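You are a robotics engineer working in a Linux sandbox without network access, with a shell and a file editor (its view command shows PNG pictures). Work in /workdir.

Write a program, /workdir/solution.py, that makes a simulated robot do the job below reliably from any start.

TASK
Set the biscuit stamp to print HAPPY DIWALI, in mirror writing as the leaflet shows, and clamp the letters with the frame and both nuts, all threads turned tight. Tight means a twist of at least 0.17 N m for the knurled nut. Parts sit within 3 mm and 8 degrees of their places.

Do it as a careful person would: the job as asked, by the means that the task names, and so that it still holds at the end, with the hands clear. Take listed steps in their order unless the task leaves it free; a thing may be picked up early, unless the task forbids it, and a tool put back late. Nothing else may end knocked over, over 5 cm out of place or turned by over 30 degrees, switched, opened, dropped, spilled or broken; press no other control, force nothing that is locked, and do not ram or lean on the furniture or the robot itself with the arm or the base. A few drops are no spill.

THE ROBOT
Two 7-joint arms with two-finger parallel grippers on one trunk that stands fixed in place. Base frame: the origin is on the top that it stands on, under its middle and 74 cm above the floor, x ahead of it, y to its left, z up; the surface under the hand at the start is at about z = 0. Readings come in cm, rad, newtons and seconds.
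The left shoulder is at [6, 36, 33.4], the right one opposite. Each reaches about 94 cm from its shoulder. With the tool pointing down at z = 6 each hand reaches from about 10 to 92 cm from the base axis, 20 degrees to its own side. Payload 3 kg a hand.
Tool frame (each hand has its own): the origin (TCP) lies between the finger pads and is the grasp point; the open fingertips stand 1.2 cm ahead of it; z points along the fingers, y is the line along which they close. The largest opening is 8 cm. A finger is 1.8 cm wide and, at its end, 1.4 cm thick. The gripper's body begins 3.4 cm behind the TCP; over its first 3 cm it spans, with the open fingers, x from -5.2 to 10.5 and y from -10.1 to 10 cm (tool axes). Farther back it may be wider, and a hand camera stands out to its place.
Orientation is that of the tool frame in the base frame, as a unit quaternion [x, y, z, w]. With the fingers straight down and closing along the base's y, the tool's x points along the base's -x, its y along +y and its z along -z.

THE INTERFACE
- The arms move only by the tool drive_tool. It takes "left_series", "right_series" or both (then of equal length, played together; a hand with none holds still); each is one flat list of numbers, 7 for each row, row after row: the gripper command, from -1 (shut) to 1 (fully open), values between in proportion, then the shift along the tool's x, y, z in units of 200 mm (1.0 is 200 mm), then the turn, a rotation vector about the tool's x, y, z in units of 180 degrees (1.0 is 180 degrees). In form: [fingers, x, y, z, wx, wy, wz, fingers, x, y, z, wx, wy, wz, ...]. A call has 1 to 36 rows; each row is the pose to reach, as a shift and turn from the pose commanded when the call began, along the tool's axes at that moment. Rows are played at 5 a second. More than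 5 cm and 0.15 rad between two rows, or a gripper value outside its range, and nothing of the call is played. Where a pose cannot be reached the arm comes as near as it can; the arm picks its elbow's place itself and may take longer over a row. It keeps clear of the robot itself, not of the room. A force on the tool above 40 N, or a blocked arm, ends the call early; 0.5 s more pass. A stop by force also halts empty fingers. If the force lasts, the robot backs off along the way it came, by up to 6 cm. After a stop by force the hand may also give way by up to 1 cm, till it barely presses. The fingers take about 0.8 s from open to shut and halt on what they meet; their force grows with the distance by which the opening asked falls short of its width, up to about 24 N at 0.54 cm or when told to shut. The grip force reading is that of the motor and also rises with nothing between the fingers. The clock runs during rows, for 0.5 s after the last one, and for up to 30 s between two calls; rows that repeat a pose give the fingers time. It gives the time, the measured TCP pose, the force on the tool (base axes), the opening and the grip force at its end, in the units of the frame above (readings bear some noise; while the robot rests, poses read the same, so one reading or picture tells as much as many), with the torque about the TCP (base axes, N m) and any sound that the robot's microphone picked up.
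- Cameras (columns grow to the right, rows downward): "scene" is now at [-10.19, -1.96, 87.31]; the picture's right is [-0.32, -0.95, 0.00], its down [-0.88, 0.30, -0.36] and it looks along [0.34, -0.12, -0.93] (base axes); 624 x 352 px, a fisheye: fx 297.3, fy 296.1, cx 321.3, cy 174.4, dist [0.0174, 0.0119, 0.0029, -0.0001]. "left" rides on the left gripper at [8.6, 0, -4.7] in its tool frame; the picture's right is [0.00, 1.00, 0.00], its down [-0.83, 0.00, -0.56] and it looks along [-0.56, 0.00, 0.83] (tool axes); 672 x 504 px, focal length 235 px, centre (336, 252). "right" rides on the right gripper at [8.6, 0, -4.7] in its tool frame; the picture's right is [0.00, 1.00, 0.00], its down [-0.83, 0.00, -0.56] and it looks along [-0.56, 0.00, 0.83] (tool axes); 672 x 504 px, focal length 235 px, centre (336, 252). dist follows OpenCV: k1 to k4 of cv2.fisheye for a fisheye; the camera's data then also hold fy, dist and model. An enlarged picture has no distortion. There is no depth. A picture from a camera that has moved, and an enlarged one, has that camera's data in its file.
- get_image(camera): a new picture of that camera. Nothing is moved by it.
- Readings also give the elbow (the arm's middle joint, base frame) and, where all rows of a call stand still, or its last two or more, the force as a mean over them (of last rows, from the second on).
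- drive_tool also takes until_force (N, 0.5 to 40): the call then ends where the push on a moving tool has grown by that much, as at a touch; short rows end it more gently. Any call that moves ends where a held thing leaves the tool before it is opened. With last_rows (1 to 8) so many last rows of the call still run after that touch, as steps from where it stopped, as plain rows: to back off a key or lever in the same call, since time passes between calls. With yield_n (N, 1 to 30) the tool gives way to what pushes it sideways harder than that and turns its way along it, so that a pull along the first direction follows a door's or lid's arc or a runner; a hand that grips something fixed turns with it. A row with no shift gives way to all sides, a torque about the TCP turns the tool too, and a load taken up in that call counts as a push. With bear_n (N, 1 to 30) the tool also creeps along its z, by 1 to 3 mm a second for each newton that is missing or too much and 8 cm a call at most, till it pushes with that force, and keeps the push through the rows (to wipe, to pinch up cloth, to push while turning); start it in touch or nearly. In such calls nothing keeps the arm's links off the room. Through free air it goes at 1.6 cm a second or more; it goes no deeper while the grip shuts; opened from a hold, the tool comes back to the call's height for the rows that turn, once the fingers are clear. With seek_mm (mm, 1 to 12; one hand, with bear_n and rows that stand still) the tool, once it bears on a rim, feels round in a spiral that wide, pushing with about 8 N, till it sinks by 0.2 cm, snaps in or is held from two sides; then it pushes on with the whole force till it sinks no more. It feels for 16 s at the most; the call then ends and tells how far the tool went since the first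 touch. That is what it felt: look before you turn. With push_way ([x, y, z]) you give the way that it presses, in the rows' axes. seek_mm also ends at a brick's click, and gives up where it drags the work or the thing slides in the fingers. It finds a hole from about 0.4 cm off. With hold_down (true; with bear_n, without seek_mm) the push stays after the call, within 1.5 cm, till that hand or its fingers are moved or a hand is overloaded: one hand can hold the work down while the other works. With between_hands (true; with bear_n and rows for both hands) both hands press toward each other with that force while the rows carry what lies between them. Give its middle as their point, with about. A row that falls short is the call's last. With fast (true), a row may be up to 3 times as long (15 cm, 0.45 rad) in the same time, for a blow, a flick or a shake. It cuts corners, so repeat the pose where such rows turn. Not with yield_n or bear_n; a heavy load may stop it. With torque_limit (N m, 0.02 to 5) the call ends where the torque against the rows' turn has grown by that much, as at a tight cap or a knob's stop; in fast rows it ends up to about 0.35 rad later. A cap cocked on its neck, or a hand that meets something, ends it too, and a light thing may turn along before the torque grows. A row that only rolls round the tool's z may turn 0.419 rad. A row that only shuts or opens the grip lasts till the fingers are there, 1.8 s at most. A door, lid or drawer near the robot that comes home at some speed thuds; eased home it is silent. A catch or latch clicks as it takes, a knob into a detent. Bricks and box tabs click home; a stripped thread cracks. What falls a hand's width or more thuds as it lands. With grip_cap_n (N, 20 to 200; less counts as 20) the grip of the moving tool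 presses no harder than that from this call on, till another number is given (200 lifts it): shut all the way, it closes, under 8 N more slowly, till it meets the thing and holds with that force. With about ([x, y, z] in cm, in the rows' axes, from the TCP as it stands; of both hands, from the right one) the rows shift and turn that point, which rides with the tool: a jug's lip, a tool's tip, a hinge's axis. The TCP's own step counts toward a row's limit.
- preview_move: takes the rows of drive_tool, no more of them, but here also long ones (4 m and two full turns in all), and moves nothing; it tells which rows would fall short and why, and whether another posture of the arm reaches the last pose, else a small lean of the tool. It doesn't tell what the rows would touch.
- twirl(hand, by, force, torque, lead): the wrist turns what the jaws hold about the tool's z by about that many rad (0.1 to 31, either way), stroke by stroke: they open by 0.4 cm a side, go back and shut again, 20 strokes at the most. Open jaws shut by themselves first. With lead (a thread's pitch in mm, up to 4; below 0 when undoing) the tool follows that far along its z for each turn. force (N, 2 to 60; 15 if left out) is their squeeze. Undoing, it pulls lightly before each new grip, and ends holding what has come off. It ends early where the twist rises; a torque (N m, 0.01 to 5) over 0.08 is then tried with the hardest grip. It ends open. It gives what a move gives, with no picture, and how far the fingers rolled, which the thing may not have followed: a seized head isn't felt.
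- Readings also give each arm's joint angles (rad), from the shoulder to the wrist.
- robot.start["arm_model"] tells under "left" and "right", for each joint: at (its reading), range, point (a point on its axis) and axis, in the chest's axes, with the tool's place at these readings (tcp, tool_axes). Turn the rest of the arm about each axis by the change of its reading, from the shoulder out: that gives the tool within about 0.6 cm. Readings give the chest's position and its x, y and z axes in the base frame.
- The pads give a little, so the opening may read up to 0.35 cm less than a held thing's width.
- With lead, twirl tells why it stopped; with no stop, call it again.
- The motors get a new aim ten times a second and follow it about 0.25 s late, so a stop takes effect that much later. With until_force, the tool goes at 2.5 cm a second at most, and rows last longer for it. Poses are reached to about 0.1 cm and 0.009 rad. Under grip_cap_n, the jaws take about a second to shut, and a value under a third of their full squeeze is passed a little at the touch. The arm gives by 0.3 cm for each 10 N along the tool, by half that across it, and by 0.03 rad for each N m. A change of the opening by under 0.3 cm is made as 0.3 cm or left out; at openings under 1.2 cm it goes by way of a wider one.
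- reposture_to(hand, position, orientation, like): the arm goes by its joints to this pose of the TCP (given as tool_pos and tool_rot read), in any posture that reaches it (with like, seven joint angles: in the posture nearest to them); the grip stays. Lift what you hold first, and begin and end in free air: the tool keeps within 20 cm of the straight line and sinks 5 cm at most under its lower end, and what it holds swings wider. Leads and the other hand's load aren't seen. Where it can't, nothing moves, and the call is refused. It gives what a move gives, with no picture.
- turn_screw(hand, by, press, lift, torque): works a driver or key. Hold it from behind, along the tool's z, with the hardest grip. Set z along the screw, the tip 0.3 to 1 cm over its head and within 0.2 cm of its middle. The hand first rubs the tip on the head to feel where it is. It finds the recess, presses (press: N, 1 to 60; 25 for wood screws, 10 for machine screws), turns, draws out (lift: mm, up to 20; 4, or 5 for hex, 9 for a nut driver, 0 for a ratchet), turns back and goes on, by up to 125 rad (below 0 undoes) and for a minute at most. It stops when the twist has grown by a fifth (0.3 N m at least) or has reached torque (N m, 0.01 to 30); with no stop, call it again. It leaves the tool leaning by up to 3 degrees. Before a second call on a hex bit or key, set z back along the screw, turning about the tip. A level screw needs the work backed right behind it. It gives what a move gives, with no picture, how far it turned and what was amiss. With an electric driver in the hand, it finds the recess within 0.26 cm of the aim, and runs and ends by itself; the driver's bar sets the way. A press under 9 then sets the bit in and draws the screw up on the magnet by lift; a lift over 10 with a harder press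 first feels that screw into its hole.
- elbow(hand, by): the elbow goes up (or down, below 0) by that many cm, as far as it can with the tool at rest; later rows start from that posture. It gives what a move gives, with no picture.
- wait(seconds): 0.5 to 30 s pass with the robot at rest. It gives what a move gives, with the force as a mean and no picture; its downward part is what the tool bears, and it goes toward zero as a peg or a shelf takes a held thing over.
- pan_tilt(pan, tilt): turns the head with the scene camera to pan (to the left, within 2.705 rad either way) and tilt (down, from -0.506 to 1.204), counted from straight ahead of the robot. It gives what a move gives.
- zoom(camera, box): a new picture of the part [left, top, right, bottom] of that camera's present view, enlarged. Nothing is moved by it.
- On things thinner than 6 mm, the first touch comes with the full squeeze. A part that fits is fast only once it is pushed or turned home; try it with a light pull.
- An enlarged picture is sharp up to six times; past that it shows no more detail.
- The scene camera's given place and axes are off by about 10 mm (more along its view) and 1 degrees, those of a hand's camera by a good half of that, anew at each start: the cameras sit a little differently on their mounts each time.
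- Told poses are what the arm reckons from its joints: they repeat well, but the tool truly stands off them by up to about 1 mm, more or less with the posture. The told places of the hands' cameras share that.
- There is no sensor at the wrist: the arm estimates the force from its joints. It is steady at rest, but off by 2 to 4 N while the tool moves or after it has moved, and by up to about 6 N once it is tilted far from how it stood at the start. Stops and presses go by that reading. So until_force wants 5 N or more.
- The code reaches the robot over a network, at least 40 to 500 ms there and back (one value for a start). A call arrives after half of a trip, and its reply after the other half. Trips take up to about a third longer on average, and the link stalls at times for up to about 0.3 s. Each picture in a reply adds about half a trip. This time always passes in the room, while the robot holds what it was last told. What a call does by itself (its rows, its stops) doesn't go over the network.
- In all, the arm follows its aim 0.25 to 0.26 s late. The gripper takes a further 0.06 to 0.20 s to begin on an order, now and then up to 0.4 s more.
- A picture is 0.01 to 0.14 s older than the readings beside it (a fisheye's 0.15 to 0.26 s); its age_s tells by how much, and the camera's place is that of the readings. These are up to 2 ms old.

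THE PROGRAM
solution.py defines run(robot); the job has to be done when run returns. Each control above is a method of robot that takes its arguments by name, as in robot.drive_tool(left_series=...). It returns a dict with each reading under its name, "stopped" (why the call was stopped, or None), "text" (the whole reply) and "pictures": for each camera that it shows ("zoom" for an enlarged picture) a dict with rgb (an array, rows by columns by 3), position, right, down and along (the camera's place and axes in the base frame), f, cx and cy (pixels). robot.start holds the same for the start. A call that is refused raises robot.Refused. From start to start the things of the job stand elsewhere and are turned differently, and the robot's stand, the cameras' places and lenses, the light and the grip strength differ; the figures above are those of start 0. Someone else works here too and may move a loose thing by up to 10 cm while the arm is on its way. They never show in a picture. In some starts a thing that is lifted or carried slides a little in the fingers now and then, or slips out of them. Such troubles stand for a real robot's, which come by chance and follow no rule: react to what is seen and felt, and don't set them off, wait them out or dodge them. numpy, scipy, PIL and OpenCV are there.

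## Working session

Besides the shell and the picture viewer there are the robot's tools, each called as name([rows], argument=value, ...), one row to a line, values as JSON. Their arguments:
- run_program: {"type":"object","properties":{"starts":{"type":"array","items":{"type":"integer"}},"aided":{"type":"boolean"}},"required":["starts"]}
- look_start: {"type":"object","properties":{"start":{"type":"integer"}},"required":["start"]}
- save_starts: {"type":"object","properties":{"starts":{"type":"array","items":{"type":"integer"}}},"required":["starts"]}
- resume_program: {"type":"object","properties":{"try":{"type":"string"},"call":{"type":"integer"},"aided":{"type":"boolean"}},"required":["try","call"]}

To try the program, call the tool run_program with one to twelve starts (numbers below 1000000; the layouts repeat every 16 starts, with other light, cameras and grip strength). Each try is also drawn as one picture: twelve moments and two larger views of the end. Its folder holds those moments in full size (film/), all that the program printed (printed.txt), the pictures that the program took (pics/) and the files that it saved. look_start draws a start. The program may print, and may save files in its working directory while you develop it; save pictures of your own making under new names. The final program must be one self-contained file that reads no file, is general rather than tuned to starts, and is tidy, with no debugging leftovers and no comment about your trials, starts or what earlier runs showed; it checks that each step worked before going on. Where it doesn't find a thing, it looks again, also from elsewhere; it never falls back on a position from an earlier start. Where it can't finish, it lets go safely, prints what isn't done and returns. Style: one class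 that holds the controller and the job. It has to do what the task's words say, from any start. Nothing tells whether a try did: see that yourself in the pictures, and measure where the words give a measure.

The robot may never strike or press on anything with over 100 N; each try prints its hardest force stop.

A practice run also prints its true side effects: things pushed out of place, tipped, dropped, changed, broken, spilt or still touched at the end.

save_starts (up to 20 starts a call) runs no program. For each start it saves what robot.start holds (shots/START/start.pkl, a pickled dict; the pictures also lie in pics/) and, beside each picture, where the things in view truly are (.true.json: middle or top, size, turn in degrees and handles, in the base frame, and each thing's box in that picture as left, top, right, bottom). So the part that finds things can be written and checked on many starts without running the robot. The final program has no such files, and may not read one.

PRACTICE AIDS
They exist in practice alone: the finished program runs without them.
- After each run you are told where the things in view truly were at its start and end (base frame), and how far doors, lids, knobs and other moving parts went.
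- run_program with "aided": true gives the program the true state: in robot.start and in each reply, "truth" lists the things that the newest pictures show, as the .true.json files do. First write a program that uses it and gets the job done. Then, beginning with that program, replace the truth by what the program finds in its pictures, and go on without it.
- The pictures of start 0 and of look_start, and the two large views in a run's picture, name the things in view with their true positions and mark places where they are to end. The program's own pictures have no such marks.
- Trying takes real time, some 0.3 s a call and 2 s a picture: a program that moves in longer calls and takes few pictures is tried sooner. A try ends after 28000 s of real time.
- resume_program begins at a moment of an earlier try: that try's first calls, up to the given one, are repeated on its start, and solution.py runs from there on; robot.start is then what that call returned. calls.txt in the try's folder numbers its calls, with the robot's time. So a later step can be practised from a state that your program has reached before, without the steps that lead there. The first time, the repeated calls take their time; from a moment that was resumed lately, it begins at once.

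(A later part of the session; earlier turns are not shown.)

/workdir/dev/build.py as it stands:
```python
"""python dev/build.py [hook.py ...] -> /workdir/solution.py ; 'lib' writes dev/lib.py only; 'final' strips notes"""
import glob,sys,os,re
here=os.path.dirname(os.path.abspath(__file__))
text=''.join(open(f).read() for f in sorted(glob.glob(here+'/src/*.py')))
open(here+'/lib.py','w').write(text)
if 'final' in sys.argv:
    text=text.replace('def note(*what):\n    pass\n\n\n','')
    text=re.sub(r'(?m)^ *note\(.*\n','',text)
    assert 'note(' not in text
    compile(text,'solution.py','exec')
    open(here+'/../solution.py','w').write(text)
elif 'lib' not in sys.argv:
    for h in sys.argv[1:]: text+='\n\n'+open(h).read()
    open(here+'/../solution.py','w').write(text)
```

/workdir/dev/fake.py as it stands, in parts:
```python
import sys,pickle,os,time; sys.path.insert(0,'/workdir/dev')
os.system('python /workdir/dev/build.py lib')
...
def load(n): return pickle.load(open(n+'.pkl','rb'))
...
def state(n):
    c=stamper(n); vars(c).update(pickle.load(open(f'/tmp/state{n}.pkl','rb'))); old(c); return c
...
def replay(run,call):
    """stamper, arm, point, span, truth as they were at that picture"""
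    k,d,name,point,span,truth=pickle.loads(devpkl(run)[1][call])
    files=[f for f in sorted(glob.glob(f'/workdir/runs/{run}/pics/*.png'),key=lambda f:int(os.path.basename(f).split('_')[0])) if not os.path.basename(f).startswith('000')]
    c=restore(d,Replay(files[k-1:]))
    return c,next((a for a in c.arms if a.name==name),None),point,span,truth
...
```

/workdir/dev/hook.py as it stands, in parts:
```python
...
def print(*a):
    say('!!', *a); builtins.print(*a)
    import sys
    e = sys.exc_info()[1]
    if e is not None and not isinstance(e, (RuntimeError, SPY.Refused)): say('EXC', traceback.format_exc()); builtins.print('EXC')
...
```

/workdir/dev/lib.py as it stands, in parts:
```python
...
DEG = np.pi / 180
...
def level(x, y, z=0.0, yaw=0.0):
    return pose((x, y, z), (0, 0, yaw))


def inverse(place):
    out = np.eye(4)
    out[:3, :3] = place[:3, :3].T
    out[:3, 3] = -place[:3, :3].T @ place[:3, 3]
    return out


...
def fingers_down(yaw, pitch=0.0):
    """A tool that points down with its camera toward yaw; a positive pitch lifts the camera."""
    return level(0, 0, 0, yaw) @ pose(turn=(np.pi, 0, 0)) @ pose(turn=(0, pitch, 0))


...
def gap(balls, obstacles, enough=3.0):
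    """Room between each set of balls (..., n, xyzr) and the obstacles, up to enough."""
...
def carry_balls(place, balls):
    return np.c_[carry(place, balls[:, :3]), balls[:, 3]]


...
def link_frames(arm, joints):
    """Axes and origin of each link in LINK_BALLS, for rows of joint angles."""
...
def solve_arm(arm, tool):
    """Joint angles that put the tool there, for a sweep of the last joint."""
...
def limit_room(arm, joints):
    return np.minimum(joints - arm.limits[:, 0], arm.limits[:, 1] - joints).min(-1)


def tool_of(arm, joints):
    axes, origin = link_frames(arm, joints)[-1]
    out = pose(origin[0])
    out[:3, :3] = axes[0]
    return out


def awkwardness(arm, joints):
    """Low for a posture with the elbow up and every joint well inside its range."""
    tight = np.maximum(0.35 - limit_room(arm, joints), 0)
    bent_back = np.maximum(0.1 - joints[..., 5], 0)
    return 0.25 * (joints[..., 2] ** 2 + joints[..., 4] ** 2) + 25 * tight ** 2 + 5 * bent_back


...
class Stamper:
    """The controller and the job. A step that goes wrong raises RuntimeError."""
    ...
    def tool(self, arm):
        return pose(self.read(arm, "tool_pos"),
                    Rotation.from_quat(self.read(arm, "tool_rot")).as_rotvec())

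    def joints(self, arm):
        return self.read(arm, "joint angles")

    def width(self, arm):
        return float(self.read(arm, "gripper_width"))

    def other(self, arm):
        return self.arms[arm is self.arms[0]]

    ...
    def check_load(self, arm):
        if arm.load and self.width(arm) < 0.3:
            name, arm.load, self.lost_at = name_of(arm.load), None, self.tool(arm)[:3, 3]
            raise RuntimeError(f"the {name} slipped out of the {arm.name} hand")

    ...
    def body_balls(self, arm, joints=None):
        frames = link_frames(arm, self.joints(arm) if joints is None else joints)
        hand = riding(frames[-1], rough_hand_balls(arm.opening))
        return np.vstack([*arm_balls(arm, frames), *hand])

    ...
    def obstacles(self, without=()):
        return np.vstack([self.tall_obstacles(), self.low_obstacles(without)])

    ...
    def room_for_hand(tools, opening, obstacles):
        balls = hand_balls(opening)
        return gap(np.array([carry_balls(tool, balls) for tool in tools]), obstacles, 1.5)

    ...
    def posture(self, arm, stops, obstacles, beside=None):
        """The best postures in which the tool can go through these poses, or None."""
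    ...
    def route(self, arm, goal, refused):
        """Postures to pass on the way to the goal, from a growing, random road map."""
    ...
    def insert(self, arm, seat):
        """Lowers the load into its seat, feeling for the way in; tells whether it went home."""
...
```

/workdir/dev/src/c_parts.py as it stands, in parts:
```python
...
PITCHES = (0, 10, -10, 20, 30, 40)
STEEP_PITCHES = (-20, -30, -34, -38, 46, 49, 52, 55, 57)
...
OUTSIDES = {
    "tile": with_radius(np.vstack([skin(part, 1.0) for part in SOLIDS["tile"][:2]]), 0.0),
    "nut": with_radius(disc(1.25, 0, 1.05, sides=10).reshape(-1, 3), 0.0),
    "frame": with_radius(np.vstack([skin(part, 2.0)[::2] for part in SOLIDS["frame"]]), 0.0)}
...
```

```bash
cd /workdir; grep -h TRIAL runs/038_*/log.txt | cut -d' ' -f4- | sed 's/the fingers didn.t close well on the/CLOSE/; s/slipped out of the/SLIP/' | sort -k6,6 -k4,4 ; grep -h "ERR" runs/038_*/log.txt; tail -12 runs/038_start41/log.txt | cut -c1-400
```

```text
rel-40 p55 sh-0.45 as0.0 h1.75 bite0.00 FAIL CLOSE P tile fwd1.60 side-0.23 tilt0
rel-60 p49 sh-0.45 as0.0 h1.75 bite0.00 FAIL CLOSE P tile fwd1.66 side-0.11 tilt0
rel0 p55 sh-0.45 as0.0 h1.75 bite0.00 OK w1.78 fwd-0.01 side-0.11 tilt0
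rel20 p49 sh-0.45 as0.0 h1.75 bite0.00 FAIL CLOSE L tile fwd1.26 side-0.51 tilt0
rel30 p49 sh-0.45 as0.0 h1.5 bite0.00 OK w1.76 fwd0.36 side-0.08 tilt0
rel30 p55 sh-0.45 as0.0 h1.5 bite0.00 FAIL CLOSE D tile fwd-9.96 side11.91 tilt0
rel40 p49 sh-0.45 as0.0 h1.5 bite0.00 FAIL CLOSE L tile fwd1.67 side-0.43 tilt0
rel40 p55 sh-0.45 as0.0 h1.5 bite0.00 FAIL CLOSE L tile fwd1.09 side-0.51 tilt0
rel40 p55 sh-0.45 as0.0 h1.75 bite0.00 FAIL CLOSE P tile fwd1.24 side-0.12 tilt0
rel60 p-34 sh0.45 as0.0 h1.5 bite0.00 OK w1.38 fwd-0.44 side0.01 tilt0
rel60 p49 sh-0.45 as0.0 h1.75 bite0.00 FAIL CLOSE P tile fwd4.30 side0.61 tilt0
rel70 p-34 sh0.45 as0.0 h1.5 bite0.00 OK w1.39 fwd-0.28 side0.13 tilt0
rel90 p49 sh-0.45 as0.0 h1.5 bite0.00 OK w1.39 fwd0.01 side-0.02 tilt0
rel-30 p-34 sh0.00 as-2.2 h1.75 bite0.05 OK w1.78 fwd-0.50 side-2.17 tilt0
rel0 p-34 sh0.00 as-2.2 h1.75 bite0.05 OK w1.78 fwd-0.01 side-2.28 tilt0
rel-60 p-34 sh0.00 as0.0 h1.75 bite0.05 OK w1.38 fwd-0.44 side-0.07 tilt0
rel90 p-34 sh0.00 as0.0 h1.75 bite0.05 OK w1.39 fwd-0.03 side-0.10 tilt0
rel50 p-34 sh0.00 as2.2 h1.75 bite0.05 FAIL CLOSE P tile fwd-0.45 side2.15 tilt0
rel-30 p49 sh0.00 as-2.2 h1.75 bite0.15 FAIL the left hand fell short of its aim fwd-5.54 side-2.13 tilt90
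rel-50 p49 sh0.00 as-2.2 h1.75 bite0.15 FAIL CLOSE I tile fwd2.28 side-2.59 tilt0
rel-50 p49 sh0.00 as-2.2 h1.75 bite0.15 FAIL CLOSE P tile fwd1.96 side-2.12 tilt0
rel-60 p49 sh0.00 as0.0 h1.75 bite0.15 OK w1.37 fwd0.86 side-0.01 tilt0
rel90 p49 sh0.00 as0.0 h1.75 bite0.15 OK w1.36 fwd0.03 side0.03 tilt0
rel-70 p49 sh0.00 as2.2 h1.75 bite0.15 OK w1.36 fwd-0.05 side2.32 tilt0
rel70 p49 sh0.00 as2.2 h1.75 bite0.15 OK w1.32 fwd0.24 side1.76 tilt0
rel-90 p55 sh0.00 as-2.2 h1.75 bite0.20 OK w1.36 fwd-0.05 side-2.31 tilt0
rel30 p55 sh0.00 as-2.2 h1.75 bite0.20 FAIL CLOSE I tile fwd3.02 side-2.02 tilt0
rel30 p55 sh0.00 as-2.2 h1.75 bite0.20 OK w1.78 fwd0.65 side-2.15 tilt0
rel-20 p55 sh-0.45 as0.0 h1.15 bite0.20 OK w1.80 fwd0.45 side0.11 tilt0
rel-20 p55 sh0.00 as0.0 h1.75 bite0.20 OK w1.80 fwd0.57 side-0.06 tilt0
rel-30 p55 sh-0.45 as0.0 h1.15 bite0.20 OK w1.76 fwd0.71 side-0.12 tilt0
rel-60 p49 sh-0.45 as0.0 h1.15 bite0.20 OK w1.38 fwd0.71 side0.20 tilt0
rel-70 p49 sh-0.45 as0.0 h1.15 bite0.20 OK w1.41 fwd0.39 side0.08 tilt0
rel50 p55 sh0.00 as0.0 h1.75 bite0.20 FAIL CLOSE I tile fwd0.85 side-0.05 tilt0
rel90 p49 sh-0.45 as0.0 h1.15 bite0.20 OK w1.44 fwd-0.03 side0.03 tilt0
rel90 p55 sh0.00 as0.0 h1.75 bite0.20 OK w1.36 fwd-0.01 side-0.05 tilt0
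rel-30 p55 sh0.00 as2.2 h1.75 bite0.20 FAIL CLOSE I tile fwd1.33 side2.26 tilt0
rel-30 p55 sh0.00 as2.2 h1.75 bite0.20 FAIL CLOSE P tile fwd2.02 side3.25 tilt0
rel-30 p55 sh0.00 as2.2 h1.75 bite0.20 OK w1.78 fwd0.44 side2.34 tilt0
rel-40 p55 sh0.00 as2.2 h1.75 bite0.20 FAIL CLOSE I tile fwd1.09 side2.35 tilt0
rel90 p55 sh0.00 as2.2 h1.75 bite0.20 OK w1.36 fwd-0.10 side2.17 tilt0
rel90 p55 sh0.00 as2.2 h1.75 bite0.20 OK w1.41 fwd0.00 side2.13 tilt0
rel-60 p-34 sh0.00 as-2.2 h1.5 bite0.29 OK w1.42 fwd-0.11 side-2.24 tilt0
rel40 p-34 sh0.00 as-2.2 h1.5 bite0.29 OK w2.22 fwd-0.21 side-2.26 tilt0
rel-20 p-34 sh0.00 as0.0 h1.5 bite0.29 OK w1.76 fwd-0.36 side-0.05 tilt0
rel-90 p-34 sh0.00 as0.0 h1.5 bite0.29 OK w1.41 fwd0.10 side0.04 tilt0
rel0 p-34 sh0.00 as0.0 h1.5 bite0.29 OK w1.82 fwd-0.06 side-0.05 tilt0
rel0 p-34 sh0.00 as0.0 h1.5 bite0.29 OK w1.82 fwd0.05 side0.08 tilt0
rel90 p-34 sh0.00 as0.0 h1.5 bite0.29 OK w1.40 fwd0.07 side0.05 tilt0
rel-50 p-34 sh0.00 as2.2 h1.5 bite0.29 OK w1.42 fwd0.11 side2.36 tilt0
rel-70 p-34 sh0.00 as2.2 h1.5 bite0.29 OK w1.40 fwd0.01 side2.27 tilt0
rel20 p-34 sh0.00 as2.2 h1.5 bite0.29 OK w1.82 fwd0.26 side2.15 tilt0
rel60 p-34 sh0.00 as2.2 h1.5 bite0.29 OK w1.37 fwd-0.52 side2.29 tilt0
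rel30 p-34 sh0.45 as0.0 h1.15 bite0.34 OK w2.25 fwd0.89 side0.11 tilt21
rel40 p49 sh0.00 as0.0 h1.5 bite0.39 FAIL CLOSE W tile fwd3.40 side0.32 tilt0
rel90 p49 sh0.00 as2.2 h1.5 bite0.39 OK w1.41 fwd0.04 side2.24 tilt0
rel0 p55 sh0.00 as-2.2 h1.5 bite0.44 OK w1.81 fwd0.08 side-2.17 tilt0
rel-30 p55 sh0.00 as0.0 h1.5 bite0.44 OK w2.26 fwd-0.04 side0.03 tilt0
rel-50 p55 sh0.00 as0.0 h1.5 bite0.44 OK w1.38 fwd0.90 side-0.12 tilt0
rel-70 p55 sh0.00 as0.0 h1.5 bite0.44 OK w1.44 fwd0.30 side0.00 tilt0
rel50 p55 sh0.00 as0.0 h1.5 bite0.44 OK w1.38 fwd1.13 side0.05 tilt0
rel-50 p55 sh0.00 as2.2 h1.5 bite0.44 OK w1.41 fwd0.65 side2.56 tilt0
rel60 p55 sh0.00 as2.2 h1.5 bite0.44 OK w1.36 fwd0.93 side2.13 tilt0
rel-60 p49 sh-0.45 as0.0 h0.85 bite0.49 OK w1.37 fwd0.53 side-0.05 tilt0
rel30 p49 sh-0.45 as0.0 h0.85 bite0.49 OK w2.23 fwd-0.08 side-0.04 tilt0
rel-30 p-34 sh0.00 as-2.2 h1.15 bite0.63 OK w2.20 fwd0.26 side-2.18 tilt0
rel-50 p-34 sh0.00 as-2.2 h1.15 bite0.63 OK w1.44 fwd0.73 side-2.19 tilt0
rel-50 p-34 sh0.00 as-2.2 h1.15 bite0.63 OK w2.18 fwd-0.19 side-2.26 tilt0
rel-60 p-34 sh0.00 as-2.2 h1.15 bite0.63 OK w1.41 fwd-0.60 side-2.19 tilt0
rel30 p-34 sh0.00 as-2.2 h1.15 bite0.63 OK w2.18 fwd-0.09 side-2.30 tilt0
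rel70 p-34 sh0.00 as-2.2 h1.15 bite0.63 OK w1.41 fwd0.09 side-2.22 tilt0
rel-40 p-34 sh0.45 as0.0 h0.85 bite0.63 OK w2.29 fwd-11.67 side6.35 tilt0
rel-60 p-34 sh0.45 as0.0 h0.85 bite0.63 OK w1.44 fwd-0.06 side-0.11 tilt0
rel0 p-34 sh0.00 as0.0 h1.15 bite0.63 FAIL the left hand fell short of its aim fwd2.02 side-0.07 tilt0
rel90 p-34 sh0.45 as0.0 h0.85 bite0.63 OK w1.41 fwd0.02 side0.03 tilt0
rel-50 p-34 sh0.00 as2.2 h1.15 bite0.63 OK w1.43 fwd0.09 side2.28 tilt0
rel-60 p-34 sh0.00 as2.2 h1.15 bite0.63 OK w1.65 fwd0.33 side1.80 tilt0
rel-40 p49 sh0.00 as0.0 h1.15 bite0.73 OK w2.28 fwd-0.02 side-0.07 tilt0
rel-50 p49 sh0.00 as0.0 h1.15 bite0.73 OK w2.22 fwd-0.03 side-0.00 tilt0
rel-20 p49 sh0.00 as2.2 h1.15 bite0.73 OK w1.82 fwd-0.19 side2.17 tilt0
rel0 p49 sh0.00 as2.2 h1.15 bite0.73 OK w1.81 fwd-0.03 side2.27 tilt0
rel40 p49 sh0.00 as2.2 h1.15 bite0.73 OK w2.30 fwd-0.03 side2.30 tilt0
rel70 p49 sh0.00 as2.2 h1.15 bite0.73 OK w1.41 fwd0.36 side2.31 tilt0
rel40 p55 sh0.00 as-2.2 h1.15 bite0.78 OK w2.25 fwd-0.05 side-2.13 tilt0
rel-50 p55 sh0.00 as0.0 h1.15 bite0.78 OK w2.22 fwd0.05 side0.00 tilt0
rel-90 p55 sh0.00 as0.0 h1.15 bite0.78 OK w1.41 fwd0.11 side-0.06 tilt0
rel30 p55 sh0.00 as0.0 h1.15 bite0.78 OK w2.26 fwd0.00 side0.13 tilt0
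rel-40 p55 sh0.00 as2.2 h1.15 bite0.78 FAIL CLOSE P tile fwd1.39 side2.10 tilt0
rel-70 p55 sh0.00 as2.2 h1.15 bite0.78 OK w1.42 fwd0.23 side2.27 tilt0
rel70 p55 sh0.00 as2.2 h1.15 bite0.78 OK w1.41 fwd0.27 side2.15 tilt0
rel50 p-34 sh0.00 as-2.2 h0.85 bite0.93 OK w2.18 fwd0.00 side-2.07 tilt0
rel90 p-34 sh0.00 as-2.2 h0.85 bite0.93 OK w1.41 fwd0.01 side-2.32 tilt0
rel-20 p-34 sh0.00 as0.0 h0.85 bite0.93 OK w2.19 fwd-0.12 side-0.05 tilt0
rel0 p-34 sh0.00 as0.0 h0.85 bite0.93 OK w1.85 fwd-0.11 side-0.09 tilt0
rel50 p-34 sh0.00 as0.0 h0.85 bite0.93 OK w2.24 fwd-5.70 side5.85 tilt0
rel-60 p-34 sh0.00 as2.2 h0.85 bite0.93 OK w1.44 fwd0.15 side2.09 tilt0
rel-20 p49 sh0.00 as-2.2 h0.85 bite1.03 OK w1.85 fwd0.26 side-2.16 tilt0
rel-40 p49 sh0.00 as-2.2 h0.85 bite1.03 OK w2.30 fwd-0.02 side-2.12 tilt0
rel30 p49 sh0.00 as-2.2 h0.85 bite1.03 OK w2.20 fwd-0.29 side-2.27 tilt0
rel70 p49 sh0.00 as-2.2 h0.85 bite1.03 OK w1.41 fwd0.37 side-2.05 tilt0
rel0 p49 sh0.00 as0.0 h0.85 bite1.03 OK w1.85 fwd-0.00 side-0.07 tilt0
rel0 p49 sh0.00 as0.0 h0.85 bite1.03 OK w1.85 fwd-0.07 side-0.19 tilt0
rel0 p49 sh0.00 as0.0 h0.85 bite1.03 OK w1.85 fwd0.05 side0.06 tilt0
rel60 p49 sh0.00 as0.0 h0.85 bite1.03 OK w1.41 fwd0.57 side-0.19 tilt0
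rel-70 p49 sh0.00 as2.2 h0.85 bite1.03 OK w1.43 fwd0.22 side2.13 tilt0
rel-20 p55 sh0.00 as-2.2 h0.85 bite1.07 OK w1.87 fwd0.35 side-2.06 tilt0
rel90 p55 sh0.00 as-2.2 h0.85 bite1.07 OK w1.41 fwd-0.04 side-2.13 tilt0
rel-40 p55 sh0.00 as0.0 h0.85 bite1.07 OK w2.30 fwd0.00 side0.04 tilt0
rel-90 p55 sh0.00 as0.0 h0.85 bite1.07 OK w1.43 fwd0.01 side-0.05 tilt0
rel0 p55 sh0.00 as0.0 h0.85 bite1.07 OK w1.82 fwd0.07 side0.06 tilt0
rel30 p55 sh0.00 as0.0 h0.85 bite1.07 OK w2.28 fwd-0.02 side0.04 tilt0
rel60 p55 sh0.00 as0.0 h0.85 bite1.07 OK w1.44 fwd0.57 side0.05 tilt0
rel60 p55 sh0.00 as2.2 h0.85 bite1.07 OK w1.44 fwd-0.27 side2.28 tilt0
[112 133s] ERR the right hand fell short of its aim
    say('ERR', e); c.clear_hands(); c.survey()
    ~~~~~~~~~^^^^^
  File "solution.py", line 1105, in park
    self.swing(arm, arm.rest)
    ~~~~~~~~~~^^^^^^^^^^^^^^^
  File "solution.py", line 1094, in swing
    for joints in self.route(arm, goal, refused):
                  ~~~~~~~~~~^^^^^^^^^^^^^^^^^^^^
  File "solution.py", line 1066, in route
    raise RuntimeError(f"no free way for the {arm.name} arm")
RuntimeError: no free way for the right arm

[114 136s] END cpu9 pics36
```

```bash
cd /workdir; grep -v "^ " runs/038_start41/log.txt | tail -14 | cut -c1-500; tail -22 runs/038_start41/calls.txt; grep -h -B3 "fell short" runs/038_start[3-8]/log.txt | cut -c1-400; grep -n "no free" -r runs/0[23]*/log.txt | head
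```

```text
[106 126s] tray [0.32 0.  ] 0.57
[106 126s] look right I[50.48 27.35  1.22]-105 q0.97 err[-0.02  0.05  0.02]0
[109 129s] TEXT right hand out of reach, approached as far as the arm can: row 2 (row 2: the arm is stretched; short by 0.4 cm and 0.0 rad) right joints allow a turn about the tool's z of: [3.316, -2.443]
[112 133s] TEXT right hand out of reach, approached as far as the arm can: row 1 (row 1: the arm is stretched; short by 1.2 cm and 0.0 rad) right joints allow a turn about the tool's z of: [3.316, -2.443]
[112 133s] ERR the right hand fell short of its aim
[114 136s] !! Traceback (most recent call last):
RuntimeError: the right hand fell short of its aim

During handling of the above exception, another exception occurred:

Traceback (most recent call last):
RuntimeError: no free way for the right arm

[114 136s] END cpu9 pics36
93 109.5 s drive_tool
94 110.9 s drive_tool
95 113.2 s drive_tool
96 114.6 s drive_tool
97 114.7 s zoom
98 116.3 s drive_tool
99 117.7 s drive_tool
100 118.8 s drive_tool
101 120.2 s drive_tool
102 121.6 s drive_tool
103 121.7 s zoom
104 124.9 s reposture_to
105 126.1 s drive_tool
106 126.1 s zoom
107 127.6 s drive_tool
108 128.5 s drive_tool
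109 129.4 s drive_tool
110 130.4 s drive_tool
111 132.3 s drive_tool
112 133.1 s drive_tool
113 133.9 s drive_tool
114 135.7 s drive_tool
[70 89s] grip 1.76 2.4 35.2 [-0.01 -0.02  0.04] [0.5 1.1 6. ]
[72 93s] TEXT left hand out of reach, approached as far as the arm can: row 3 (row 3: the arm would meet the other arm; short by 1.0 cm and 0.0 rad) left joints allow a turn about the tool's z of: [3.491, -2.443]
[76 98s] look left tile[21.34 -7.86  0.76]54 tilt90 q0.85 err[ 0.24  0.14 -0.04]5 IS I
[76 98s] TRIAL rel-30 p49 sh0.00 as-2.2 h1.75 bite0.15 FAIL the left hand fell short of its aim fwd-5.54 side-2.13 tilt90
--
[377 561s] TEXT left hand out of reach, approached as far as the arm can: row 3 (row 3: joint 4, 7 at its end (1 is at the shoulder); short by 0.8 cm and 0.0 rad) left joints allow a turn about the tool's z of: [0.0, -5.585]
[381 565s] tray [-0.03 -0.14] 0.33
[381 565s] look left A[20.76 13.44  1.21]-165 q0.91 err[ 0.06 -0.06  0.01]1; I[19.54 19.57  1.22]-87 q0.84 err[ 0.04 -0.03  0.02]1; nut[17.3   9.99  0.51]-1 q0.66 err[-0.1  -0.01  0.01]
[381 565s] TRIAL rel0 p-34 sh0.00 as0.0 h1.15 bite0.63 FAIL the left hand fell short of its aim fwd2.02 side-0.07 tilt0
runs/027_start13/log.txt:1:[292 421s] fail no free way for the left arm
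runs/027_start13/log.txt:4:[297 432s] fail no free way for the left arm
runs/027_start13/log.txt:37:[365 576s] fail no free way for the left arm
runs/038_start41/log.txt:58:    raise RuntimeError(f"no free way for the {arm.name} arm")
runs/038_start41/log.txt:59:RuntimeError: no free way for the right arm
```

View /workdir/runs/038_start41/film.png

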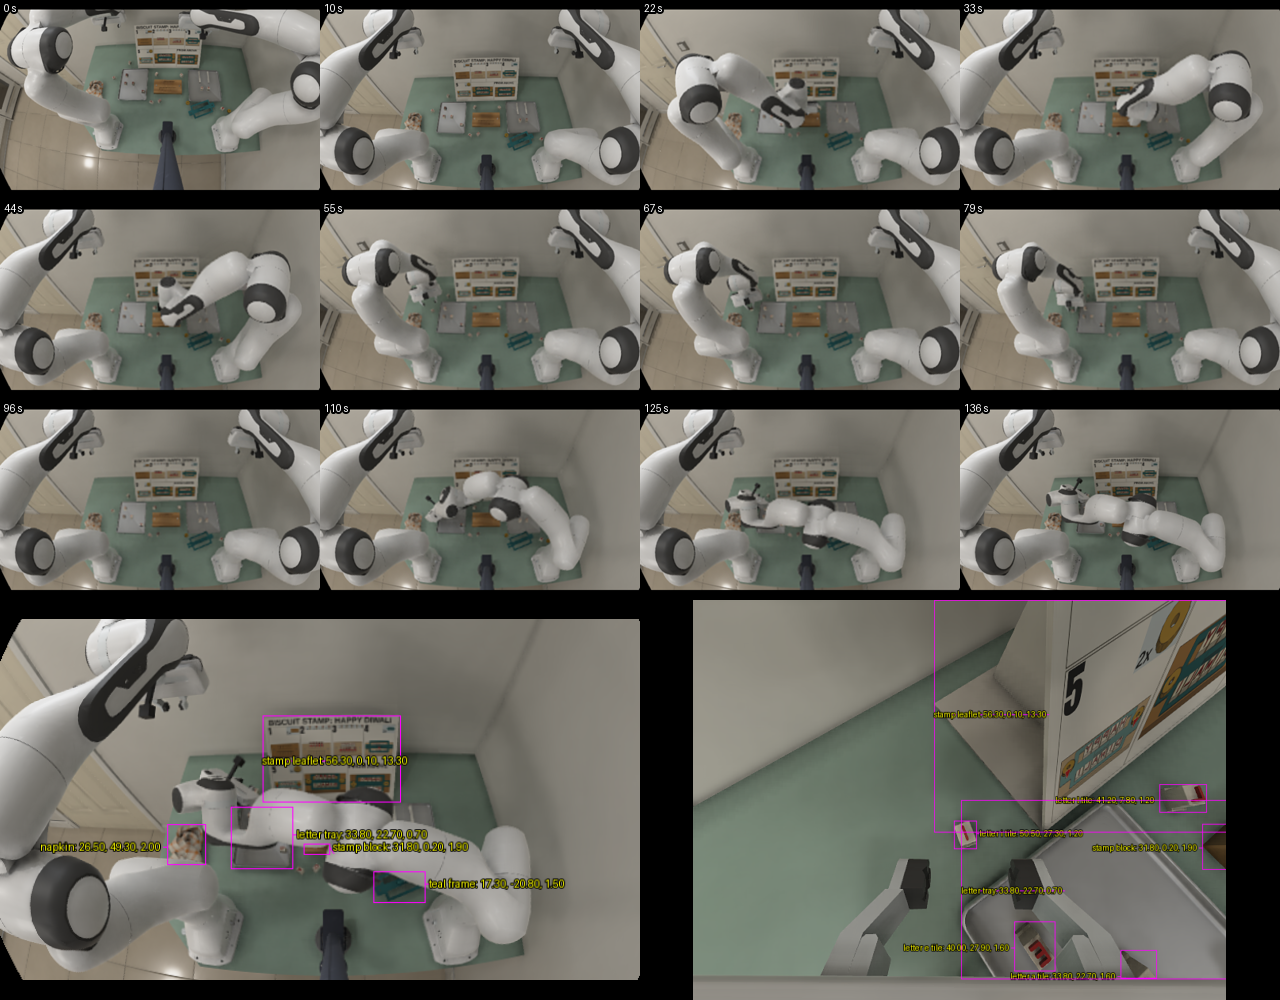

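```bash
cd /workdir; cat > solution.py <<'EOF'
import pickle
def run(robot):
    r = robot.wait(seconds=0.5)
    pickle.dump({k: v for k, v in r.items() if k != 'pictures'}, open('r.pkl', 'wb'))
EOF
```

```text
(no output)
```

resume_program(try="038_start41", call=114, aided=true)

```text
start 41: the program ran to its end; ended at 138 s after 1 calls; force stops 0; side effects: none; picture: runs/039_start41/film.png
truly, at the start (base frame, cm): stamp block middle [31.8, 0.2, 1.9], turned -90.0 degrees; letter h tile middle [33.8, 27.9, 1.6], turned -90.0 degrees; letter y tile middle [31.0, -21.6, 1.6], turned -90.0 degrees; letter i tile middle [40.7, -8.6, 1.2], turned -47.0 degrees; letter w tile middle [17.6, -34.3, 1.2], turned 146.0 degrees; letter a tile middle [33.8, 22.7, 1.6], turned -90.0 degrees; letter l tile middle [41.2, 7.8, 1.2], turned -121.0 degrees; letter i tile middle [50.5, 27.3, 1.2], turned -105.0 degrees; teal frame middle [17.3, -20.8, 1.5], turned 110.0 degrees; knurled nut middle [21.3, -12.2, 0.5], turned -117.0 degrees; knurled nut middle [16.4, -39.0, 0.5], turned -166.0 degrees; stamp leaflet middle [56.3, 0.1, 13.3], turned -89.0 degrees; letter e tile middle [40.0, 27.9, 1.6], turned -90.0 degrees; frame tray middle [33.8, -23.8, 0.8], turned -90.0 degrees; letter t tile middle [31.0, -26.0, 1.6], turned -90.0 degrees; letter tray middle [33.8, 22.7, 0.7], turned -90.0 degrees
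truly, at the end (base frame, cm): stamp block middle [31.8, 0.2, 1.9], turned -90.0 degrees; letter a tile middle [33.8, 22.7, 1.6], turned -90.0 degrees; letter l tile middle [41.2, 7.8, 1.2], turned -121.0 degrees; letter i tile middle [50.5, 27.3, 1.2], turned -105.0 degrees; teal frame middle [17.3, -20.8, 1.5], turned 110.0 degrees; letter e tile middle [40.0, 27.9, 1.6], turned -90.0 degrees; letter tray middle [33.8, 22.7, 0.7], turned -90.0 degrees; napkin middle [26.5, 49.3, 2.0], its own corners [[27.4, 50.7, 0.1], [16.8, 43.7, 0.3], [16.5, 53.3, 0.8], [26.9, 46.8, 5.4]], 19% lying open; stamp leaflet middle [56.3, 0.1, 13.3], turned -89.0 degrees
```

```bash
cd /workdir; cat > /tmp/r1.py <<'EOF'
import sys; sys.path.insert(0,'/workdir/dev')
from fake import *
c,arm,*_=replay('038_start41',106)
print(c.joints(arm))
c.readings=pickle.load(open('/workdir/runs/039_start41/r.pkl','rb')); arm.aim=c.tool(arm)
j=c.joints(arm); print(j, limit_room(arm,j), arm.limits.T, arm.rest)
obs=c.obstacles(); bes=c.body_balls(c.other(arm))
room=partial(c.room_for_arm,arm,obstacles=obs,beside=bes,opening=c.width(arm))
s=np.linspace(0,1,20)[:,None]; J=j+s*(arm.rest-j)
print(room(J)); P=link_frames(arm,J)[-1][1]; print(P.T)
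print(np.linalg.norm(P-P[0]-s*(P[-1]-P[0]),axis=1))
print(link_frames(arm,j)[2][1])
t=time.time()
try: print(c.route(arm,arm.rest,set()))
except RuntimeError as e: print(e)
print(time.time()-t)
EOF
python /tmp/r1.py
```

```text
[ 1.29  1.41 -0.22  0.56 -0.61  1.45 -1.16]
[ 1.43  1.37 -0.62  0.71 -0.22  1.35 -1.25] 0.35788 [[-2.86 -1.73 -2.86  0.1  -2.86 -0.58 -3.65]
 [ 2.86  1.73  2.86  3.04  2.86  3.12  2.08]] [-0.02 -0.61  0.01  2.22  0.01  1.53 -0.01]
[ 3.    0.18 -2.96 -3.97 -3.24 -3.69 -5.52 -6.52 -6.74 -6.25 -5.09 -3.34 -1.06  1.69  3.    3.    3.    3.    3.    3.  ]
[[ 47.44  52.14  56.14  59.44  62.05  63.98  65.27  65.95  66.05  65.61  64.68  63.28  61.48  59.31  56.82  54.09  51.18  48.14  45.06  42.  ]
 [ 29.24  25.59  21.55  17.24  12.77   8.24   3.72  -0.74  -5.06  -9.23 -13.19 -16.91 -20.37 -23.55 -26.42 -28.97 -31.19 -33.09 -34.68 -36.  ]
 [  9.18  12.54  15.75  18.83  21.81  24.7   27.51  30.25  32.92  35.49  37.96  40.29  42.45  44.4   46.12  47.56  48.69  49.49  49.93  50.  ]]
[ 0.    5.13  9.58 13.36 16.49 18.99 20.88 22.19 22.94 23.16 22.86 22.06 20.79 19.04 16.85 14.24 11.21  7.81  4.06  0.  ]
[[15.29 -4.69 33.09]]
no free way for the right arm
0.651059627532959
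```

```bash
cd /workdir; cat >> /tmp/r1.py <<'EOF'
import lib
orig=Stamper.leg_is_free
cnt=[0]
def spy(arm,one,two,room_in):
    share=np.linspace(0,1,8+int(abs(two-one).max()*14))[:,None]; J=one+share*(two-one); P=link_frames(arm,J)[-1][1]
    ok=orig(arm,one,two,room_in); cnt[0]+=1
    if cnt[0]<40: print(ok,one[:2],two,P[-1],'dev%.0f'%np.linalg.norm(P-P[0]-share*(P[-1]-P[0]),axis=1).max(),'sink%.1f'%(min(P[0,2],P[-1,2])-P[:,2].min()),room_in(J)[:6])
    return ok
Stamper.leg_is_free=staticmethod(spy)
try: print(c.route(arm,arm.rest,set()))
except RuntimeError as e: print(e,cnt)
EOF
python /tmp/r1.py | tail -42
```

```text
no free way for the right arm
0.5844035148620605
False [1.43 1.37] [-0.02 -0.61  0.01  2.22  0.01  1.53 -0.01] [ 42. -36.  50.] dev23 sink0.0 [ 3.    2.66 -0.47 -2.85 -2.77 -2.82]
True [1.43 1.37] [ 1.36  1.16 -0.57  0.83 -0.29  1.39 -1.29] [52.79 26.   19.41] dev0 sink0.0 [3. 3. 3. 3. 3. 3.]
False [1.43 1.37] [ 0.1  -0.33 -0.05  1.9  -0.02  1.61 -0.25] [ 49.87 -34.27  53.03] dev19 sink0.0 [ 3.    2.66 -0.46 -2.76 -3.01 -2.98]
False [1.43 1.37] [-0.04 -0.55 -0.01  2.02 -0.01  1.68 -0.05] [ 42.44 -38.02  56.16] dev24 sink0.0 [ 3.    2.65 -0.5  -2.89 -2.97 -3.18]
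False [1.43 1.37] [ 0.22 -0.26 -0.1   1.71 -0.02  1.72 -0.17] [ 50.95 -31.62  57.5 ] dev18 sink0.0 [ 3.    2.92  0.01 -2.84 -2.62 -2.14]
False [1.43 1.37] [ 0.24 -0.13 -0.05  1.54 -0.01  1.79 -0.21] [ 53.52 -27.4   58.9 ] dev16 sink0.0 [ 3.    2.91  0.   -2.85 -2.7  -2.02]
True [1.43 1.37] [ 1.37  1.37 -0.6   0.49 -0.24  1.53 -1.33] [47.18 30.52 16.6 ] dev0 sink0.0 [3. 3. 3. 3. 3. 3.]
False [1.43 1.37] [ 0.17 -0.27 -0.05  1.66 -0.01  1.8  -0.17] [ 49.34 -31.16  60.22] dev18 sink0.0 [ 3.    2.9  -0.03 -2.9  -2.68 -2.19]
False [1.43 1.37] [-0.05 -0.44  0.08  1.82  0.03  1.76  0.03] [ 45.03 -33.31  60.13] dev22 sink0.0 [ 3.    2.7  -0.39 -3.07 -2.83 -2.64]
False [1.43 1.37] [ 0.01 -0.49  0.02  1.78  0.01  1.85  0.03] [ 41.74 -34.43  62.97] dev23 sink0.0 [ 3.    2.91  0.   -2.87 -2.72 -2.12]
False [1.43 1.37] [ 0.05 -0.47  0.02  1.71  0.01  1.9   0.07] [ 41.37 -33.08  64.84] dev22 sink0.0 [ 3.    2.95  0.08 -2.73 -3.02 -1.99]
False [1.36 1.16] [-0.02 -0.61  0.01  2.22  0.01  1.53 -0.01] [ 42. -36.  50.] dev20 sink0.0 [ 2.07 -0.52 -1.27 -1.14 -1.12 -0.34]
False [1.36 1.16] [ 0.1  -0.33 -0.05  1.9  -0.02  1.61 -0.25] [ 49.87 -34.27  53.03] dev16 sink0.0 [ 2.07 -0.56 -1.2  -1.34 -0.85 -0.68]
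False [1.36 1.16] [-0.04 -0.55 -0.01  2.02 -0.01  1.68 -0.05] [ 42.44 -38.02  56.16] dev20 sink0.0 [ 2.07 -0.55 -1.27 -1.55 -0.28 -0.79]
False [1.36 1.16] [ 0.22 -0.26 -0.1   1.71 -0.02  1.72 -0.17] [ 50.95 -31.62  57.5 ] dev15 sink0.0 [ 2.07 -0.27 -1.63 -1.12 -0.44  0.  ]
False [1.36 1.16] [ 0.24 -0.13 -0.05  1.54 -0.01  1.79 -0.21] [ 53.52 -27.4   58.9 ] dev13 sink0.0 [ 2.07 -0.13 -1.62 -0.95 -0.83  0.37]
False [1.37 1.37] [-0.02 -0.61  0.01  2.22  0.01  1.53 -0.01] [ 42. -36.  50.] dev25 sink0.0 [ 3.    3.    2.17  0.03 -1.36 -1.5 ]
False [1.36 1.16] [ 0.17 -0.27 -0.05  1.66 -0.01  1.8  -0.17] [ 49.34 -31.16  60.22] dev15 sink0.0 [ 2.07 -0.17 -1.64 -0.94 -0.65  0.3 ]
False [1.36 1.16] [-0.05 -0.44  0.08  1.82  0.03  1.76  0.03] [ 45.03 -33.31  60.13] dev18 sink0.0 [ 2.07 -0.42 -1.42 -1.24 -0.46 -0.53]
False [1.37 1.37] [ 0.1  -0.33 -0.05  1.9  -0.02  1.61 -0.25] [ 49.87 -34.27  53.03] dev21 sink0.0 [ 3.    3.    2.15 -0.07 -1.3  -1.35]
False [1.36 1.16] [ 0.01 -0.49  0.02  1.78  0.01  1.85  0.03] [ 41.74 -34.43  62.97] dev19 sink0.0 [ 2.07 -0.23 -1.67 -1.14 -0.4   0.05]
False [1.37 1.37] [-0.04 -0.55 -0.01  2.02 -0.01  1.68 -0.05] [ 42.44 -38.02  56.16] dev25 sink0.0 [ 3.    3.    2.31 -0.06 -1.43 -0.99]
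False [1.36 1.16] [ 0.05 -0.47  0.02  1.71  0.01  1.9   0.07] [ 41.37 -33.08  64.84] dev19 sink0.0 [ 2.07 -0.16 -1.52 -1.13 -0.41  0.19]
False [1.37 1.37] [ 0.22 -0.26 -0.1   1.71 -0.02  1.72 -0.17] [ 50.95 -31.62  57.5 ] dev19 sink0.0 [ 3.    3.    2.72  0.74 -1.23 -1.56]
False [1.37 1.37] [ 0.24 -0.13 -0.05  1.54 -0.01  1.79 -0.21] [ 53.52 -27.4   58.9 ] dev17 sink0.0 [ 3.    3.    2.65  0.79 -1.11 -1.4 ]
False [1.37 1.37] [ 0.17 -0.27 -0.05  1.66 -0.01  1.8  -0.17] [ 49.34 -31.16  60.22] dev19 sink0.0 [ 3.    3.    2.72  0.73 -1.12 -1.63]
False [1.37 1.37] [-0.05 -0.44  0.08  1.82  0.03  1.76  0.03] [ 45.03 -33.31  60.13] dev23 sink0.0 [ 3.    3.    2.28  0.24 -1.7  -1.49]
False [1.37 1.37] [ 0.01 -0.49  0.02  1.78  0.01  1.85  0.03] [ 41.74 -34.43  62.97] dev24 sink0.0 [ 3.    3.    2.79  0.81 -1.06 -1.66]
False [1.37 1.37] [ 0.05 -0.47  0.02  1.71  0.01  1.9   0.07] [ 41.37 -33.08  64.84] dev23 sink0.0 [ 3.    3.    2.95  1.   -0.77 -1.46]
False [1.43 1.37] [ 0.09 -0.26 -0.07  1.71 -0.02  1.73 -0.25] [ 51.04 -36.07  57.83] dev19 sink0.0 [ 3.    2.65 -0.49 -2.81 -2.78 -3.16]
False [1.43 1.37] [-0.05 -0.57  0.04  1.89  0.02  1.82 -0.01] [ 39.94 -35.3   61.13] dev24 sink0.0 [ 3.    2.83 -0.15 -3.03 -2.78 -2.42]
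False [1.43 1.37] [ 0.01 -0.45  0.02  1.77  0.01  1.82  0.03] [ 43.77 -34.37  62.18] dev22 sink0.0 [ 3.    2.82 -0.17 -3.08 -2.8  -2.4 ]
False [1.43 1.37] [ 0.03 -0.35 -0.03  1.65 -0.01  1.84 -0.01] [ 46.73 -36.8   63.3 ] dev21 sink0.0 [ 3.    2.8  -0.21 -3.13 -3.09 -2.54]
False [1.43 1.37] [-0.04 -0.38  0.03  1.63  0.01  1.89 -0.01] [ 44.62 -35.86  65.01] dev22 sink0.0 [ 3.    2.72 -0.37 -3.2  -2.93 -2.8 ]
False [1.36 1.16] [ 0.09 -0.26 -0.07  1.71 -0.02  1.73 -0.25] [ 51.04 -36.07  57.83] dev16 sink0.0 [ 2.07 -0.58 -1.19 -1.67 -0.07 -1.16]
False [1.36 1.16] [-0.05 -0.57  0.04  1.89  0.02  1.82 -0.01] [ 39.94 -35.3   61.13] dev20 sink0.0 [ 2.07 -0.32 -1.61 -1.21 -0.33 -0.12]
False [1.36 1.16] [ 0.01 -0.45  0.02  1.77  0.01  1.82  0.03] [ 43.77 -34.37  62.18] dev19 sink0.0 [ 2.07 -0.32 -1.59 -1.28 -0.23 -0.29]
False [1.36 1.16] [ 0.03 -0.35 -0.03  1.65 -0.01  1.84 -0.01] [ 46.73 -36.8   63.3 ] dev18 sink0.0 [ 2.07 -0.38 -1.46 -1.57  0.17 -0.73]
False [1.36 1.16] [-0.04 -0.38  0.03  1.63  0.01  1.89 -0.01] [ 44.62 -35.86  65.01] dev19 sink0.0 [ 2.07 -0.43 -1.45 -1.66  0.27 -0.91]
no free way for the right arm [434]
```

```bash
cd /workdir; cat > /tmp/r2.py <<'EOF'
import sys; sys.path.insert(0,'/workdir/dev')
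from fake import *
def setj(c,a,j,w=None):
    T=tool_of(a,j); r=c.readings=dict(c.readings); r[a.name+'_joint angles']=j; r[a.name+'_tool_pos']=T[:3,3]; r[a.name+'_tool_rot']=Rotation.from_matrix(T[:3,:3]).as_quat(); a.aim=T
    if w is not None: r[a.name+'_gripper_width']=w; a.opening=w
rng=np.random.default_rng(0); N=int(sys.argv[1]); fails=0; T=[]; L=[]
for n in (1,7,9,13):
    c=state(n)
    for a in c.arms:
        j=solve_arm(a,level(42,a.shoulder[1],50)@fingers_down(np.pi)); a.rest=j[awkwardness(a,j).argmin()]; setj(c,a,a.rest,3.0)
    obs=c.obstacles()
    def rand(a):
        while True:
            tool=level(rng.uniform(5,62),rng.uniform(-46,46),rng.uniform(6,10))@fingers_down(rng.uniform(0,7),rng.choice(PITCHES+STEEP_PITCHES)*DEG)
            if c.room_for_hand([tool],3,obs)[0]<0.3: continue
            if a.load and gap(carry_balls(tool@a.load.held,OUTSIDES['frame']),obs)<0.5: continue
            p=c.posture(a,[tool],obs)
            if p and p.cost<5: return p.joints[0]
    for k in range(N):
        a=c.arms[k%2]; a.load=Record(kind='frame',letter=None,held=inverse(level(0,0,1.3)@fingers_down(np.pi/2))) if k%3==0 else None
        j=rand(a); g=rand(a) if k%4<2 else a.rest
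        setj(c,a,j); t=time.time()
        try: L.append(len(c.route(a,g,set())))
        except RuntimeError: fails+=1; print('FAIL',n,k,a.name,bool(a.load),tool_of(a,j)[:3,3],j,'->',tool_of(a,g)[:3,3],g,f'{time.time()-t:.0f}s',flush=True)
        T.append(time.time()-t); setj(c,a,a.rest); a.load=None
print(fails,'of',len(T),'time',np.percentile(T,[50,90,99,100]),np.bincount(L))
EOF
time python /tmp/r2.py 150
```

```text
FAIL 1 15 right True [60.96 31.63  7.7 ] [ 0.99  1.25 -0.27  0.99 -0.97  0.11 -1.77] -> [ 42. -36.  50.] [-0.02 -0.62  0.01  2.23  0.01  1.53 -0.01] 1s
FAIL 1 57 right True [ 6.4  14.56  7.65] [-0.01 -1.56  1.85  2.2   1.06  1.   -1.93] -> [ 35.42 -11.28   8.85] [ 0.95  0.37  0.02  2.35 -0.69  1.21 -0.33] 0s
FAIL 1 69 right True [53.56 29.09  6.54] [ 1.46  1.29 -0.66  1.08 -0.47  0.81 -1.33] -> [ 39.21 -32.41   7.46] [ 0.23  0.06 -0.03  2.91 -2.58  0.65 -0.13] 3s
FAIL 1 70 left False [ 24.2  -14.63   9.3 ] [ 2.75  1.54 -1.34  2.21  1.34  0.94  0.71] -> [42. 36. 50.] [-0.02 -0.62  0.01  2.23  0.01  1.53 -0.01] 0s
FAIL 1 115 right False [ 30.47 -45.2    6.24] [ 2.35  1.57 -0.76  2.93  1.46  0.91 -1.89] -> [ 42. -36.  50.] [-0.02 -0.62  0.01  2.23  0.01  1.53 -0.01] 0s
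FAIL 1 140 left False [34.51 -9.21  6.58] [ 0.45  0.84  0.81  1.85 -1.02  1.47 -3.37] -> [ 34.48 -30.92   6.33] [-2.5  -1.42 -1.95  1.34 -1.98  1.72 -0.93] 1s
FAIL 7 16 left False [22.22 11.93  9.54] [-0.09 -0.68  1.79  2.99  1.31  0.34  0.55] -> [ 7.15 -3.51  6.76] [1.16 0.59 0.24 2.08 0.2  1.4  0.27] 0s
FAIL 9 58 left False [31.44 25.27  9.98] [ 2.72  1.17 -1.23  2.98  1.28  0.73  1.03] -> [42. 36. 50.] [-0.02 -0.62  0.01  2.23  0.01  1.53 -0.01] 0s
FAIL 9 61 right False [ 22.92 -12.74   7.56] [-0.07 -1.11  2.34  2.88  2.1   0.14 -3.01] -> [11.63 13.4   6.39] [ 0.85  0.57  0.48  2.12  0.26  0.91 -2.45] 0s
FAIL 9 68 left False [ 48.87 -27.2    8.97] [ 1.51  1.25 -0.96  1.11  0.98  1.21  1.83] -> [58.57 38.47  7.71] [-0.02  0.39 -0.03  2.3   0.02  0.45 -2.33] 1s
FAIL 13 14 left False [ 54.59 -30.93   7.73] [ 1.22  1.39 -0.43  0.63 -0.31  1.09 -1.53] -> [42.   36.01 50.  ] [-0.02 -0.61  0.01  2.23  0.01  1.53 -0.01] 1s
FAIL 13 28 left False [24.99 16.87  7.06] [ 2.68  0.91 -0.63  2.89  1.83 -0.15 -2.69] -> [30.29 16.02  9.91] [ 0.82 -0.04 -0.06  2.84  2.63  0.19 -2.81] 0s
FAIL 13 97 right False [ 33.62 -30.2    6.38] [ 1.94  0.44 -1.26  2.95  1.05  0.32  1.19] -> [ 31.23 -22.65   6.84] [ 2.67  1.19 -0.73  2.88  2.02  0.16 -2.81] 1s
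FAIL 13 135 right True [23.15  6.92  7.34] [-0.31 -1.42  1.87  2.37  1.21  0.93  1.03] -> [ 42.   -35.99  50.  ] [-0.02 -0.61  0.01  2.23  0.01  1.53 -0.01] 0s
14 of 600 time [0.04 0.29 1.56 4.84] [  0 236 239  90  19   2]
real	1m31.270s
user	1m29.797s
sys	0m0.283s
```

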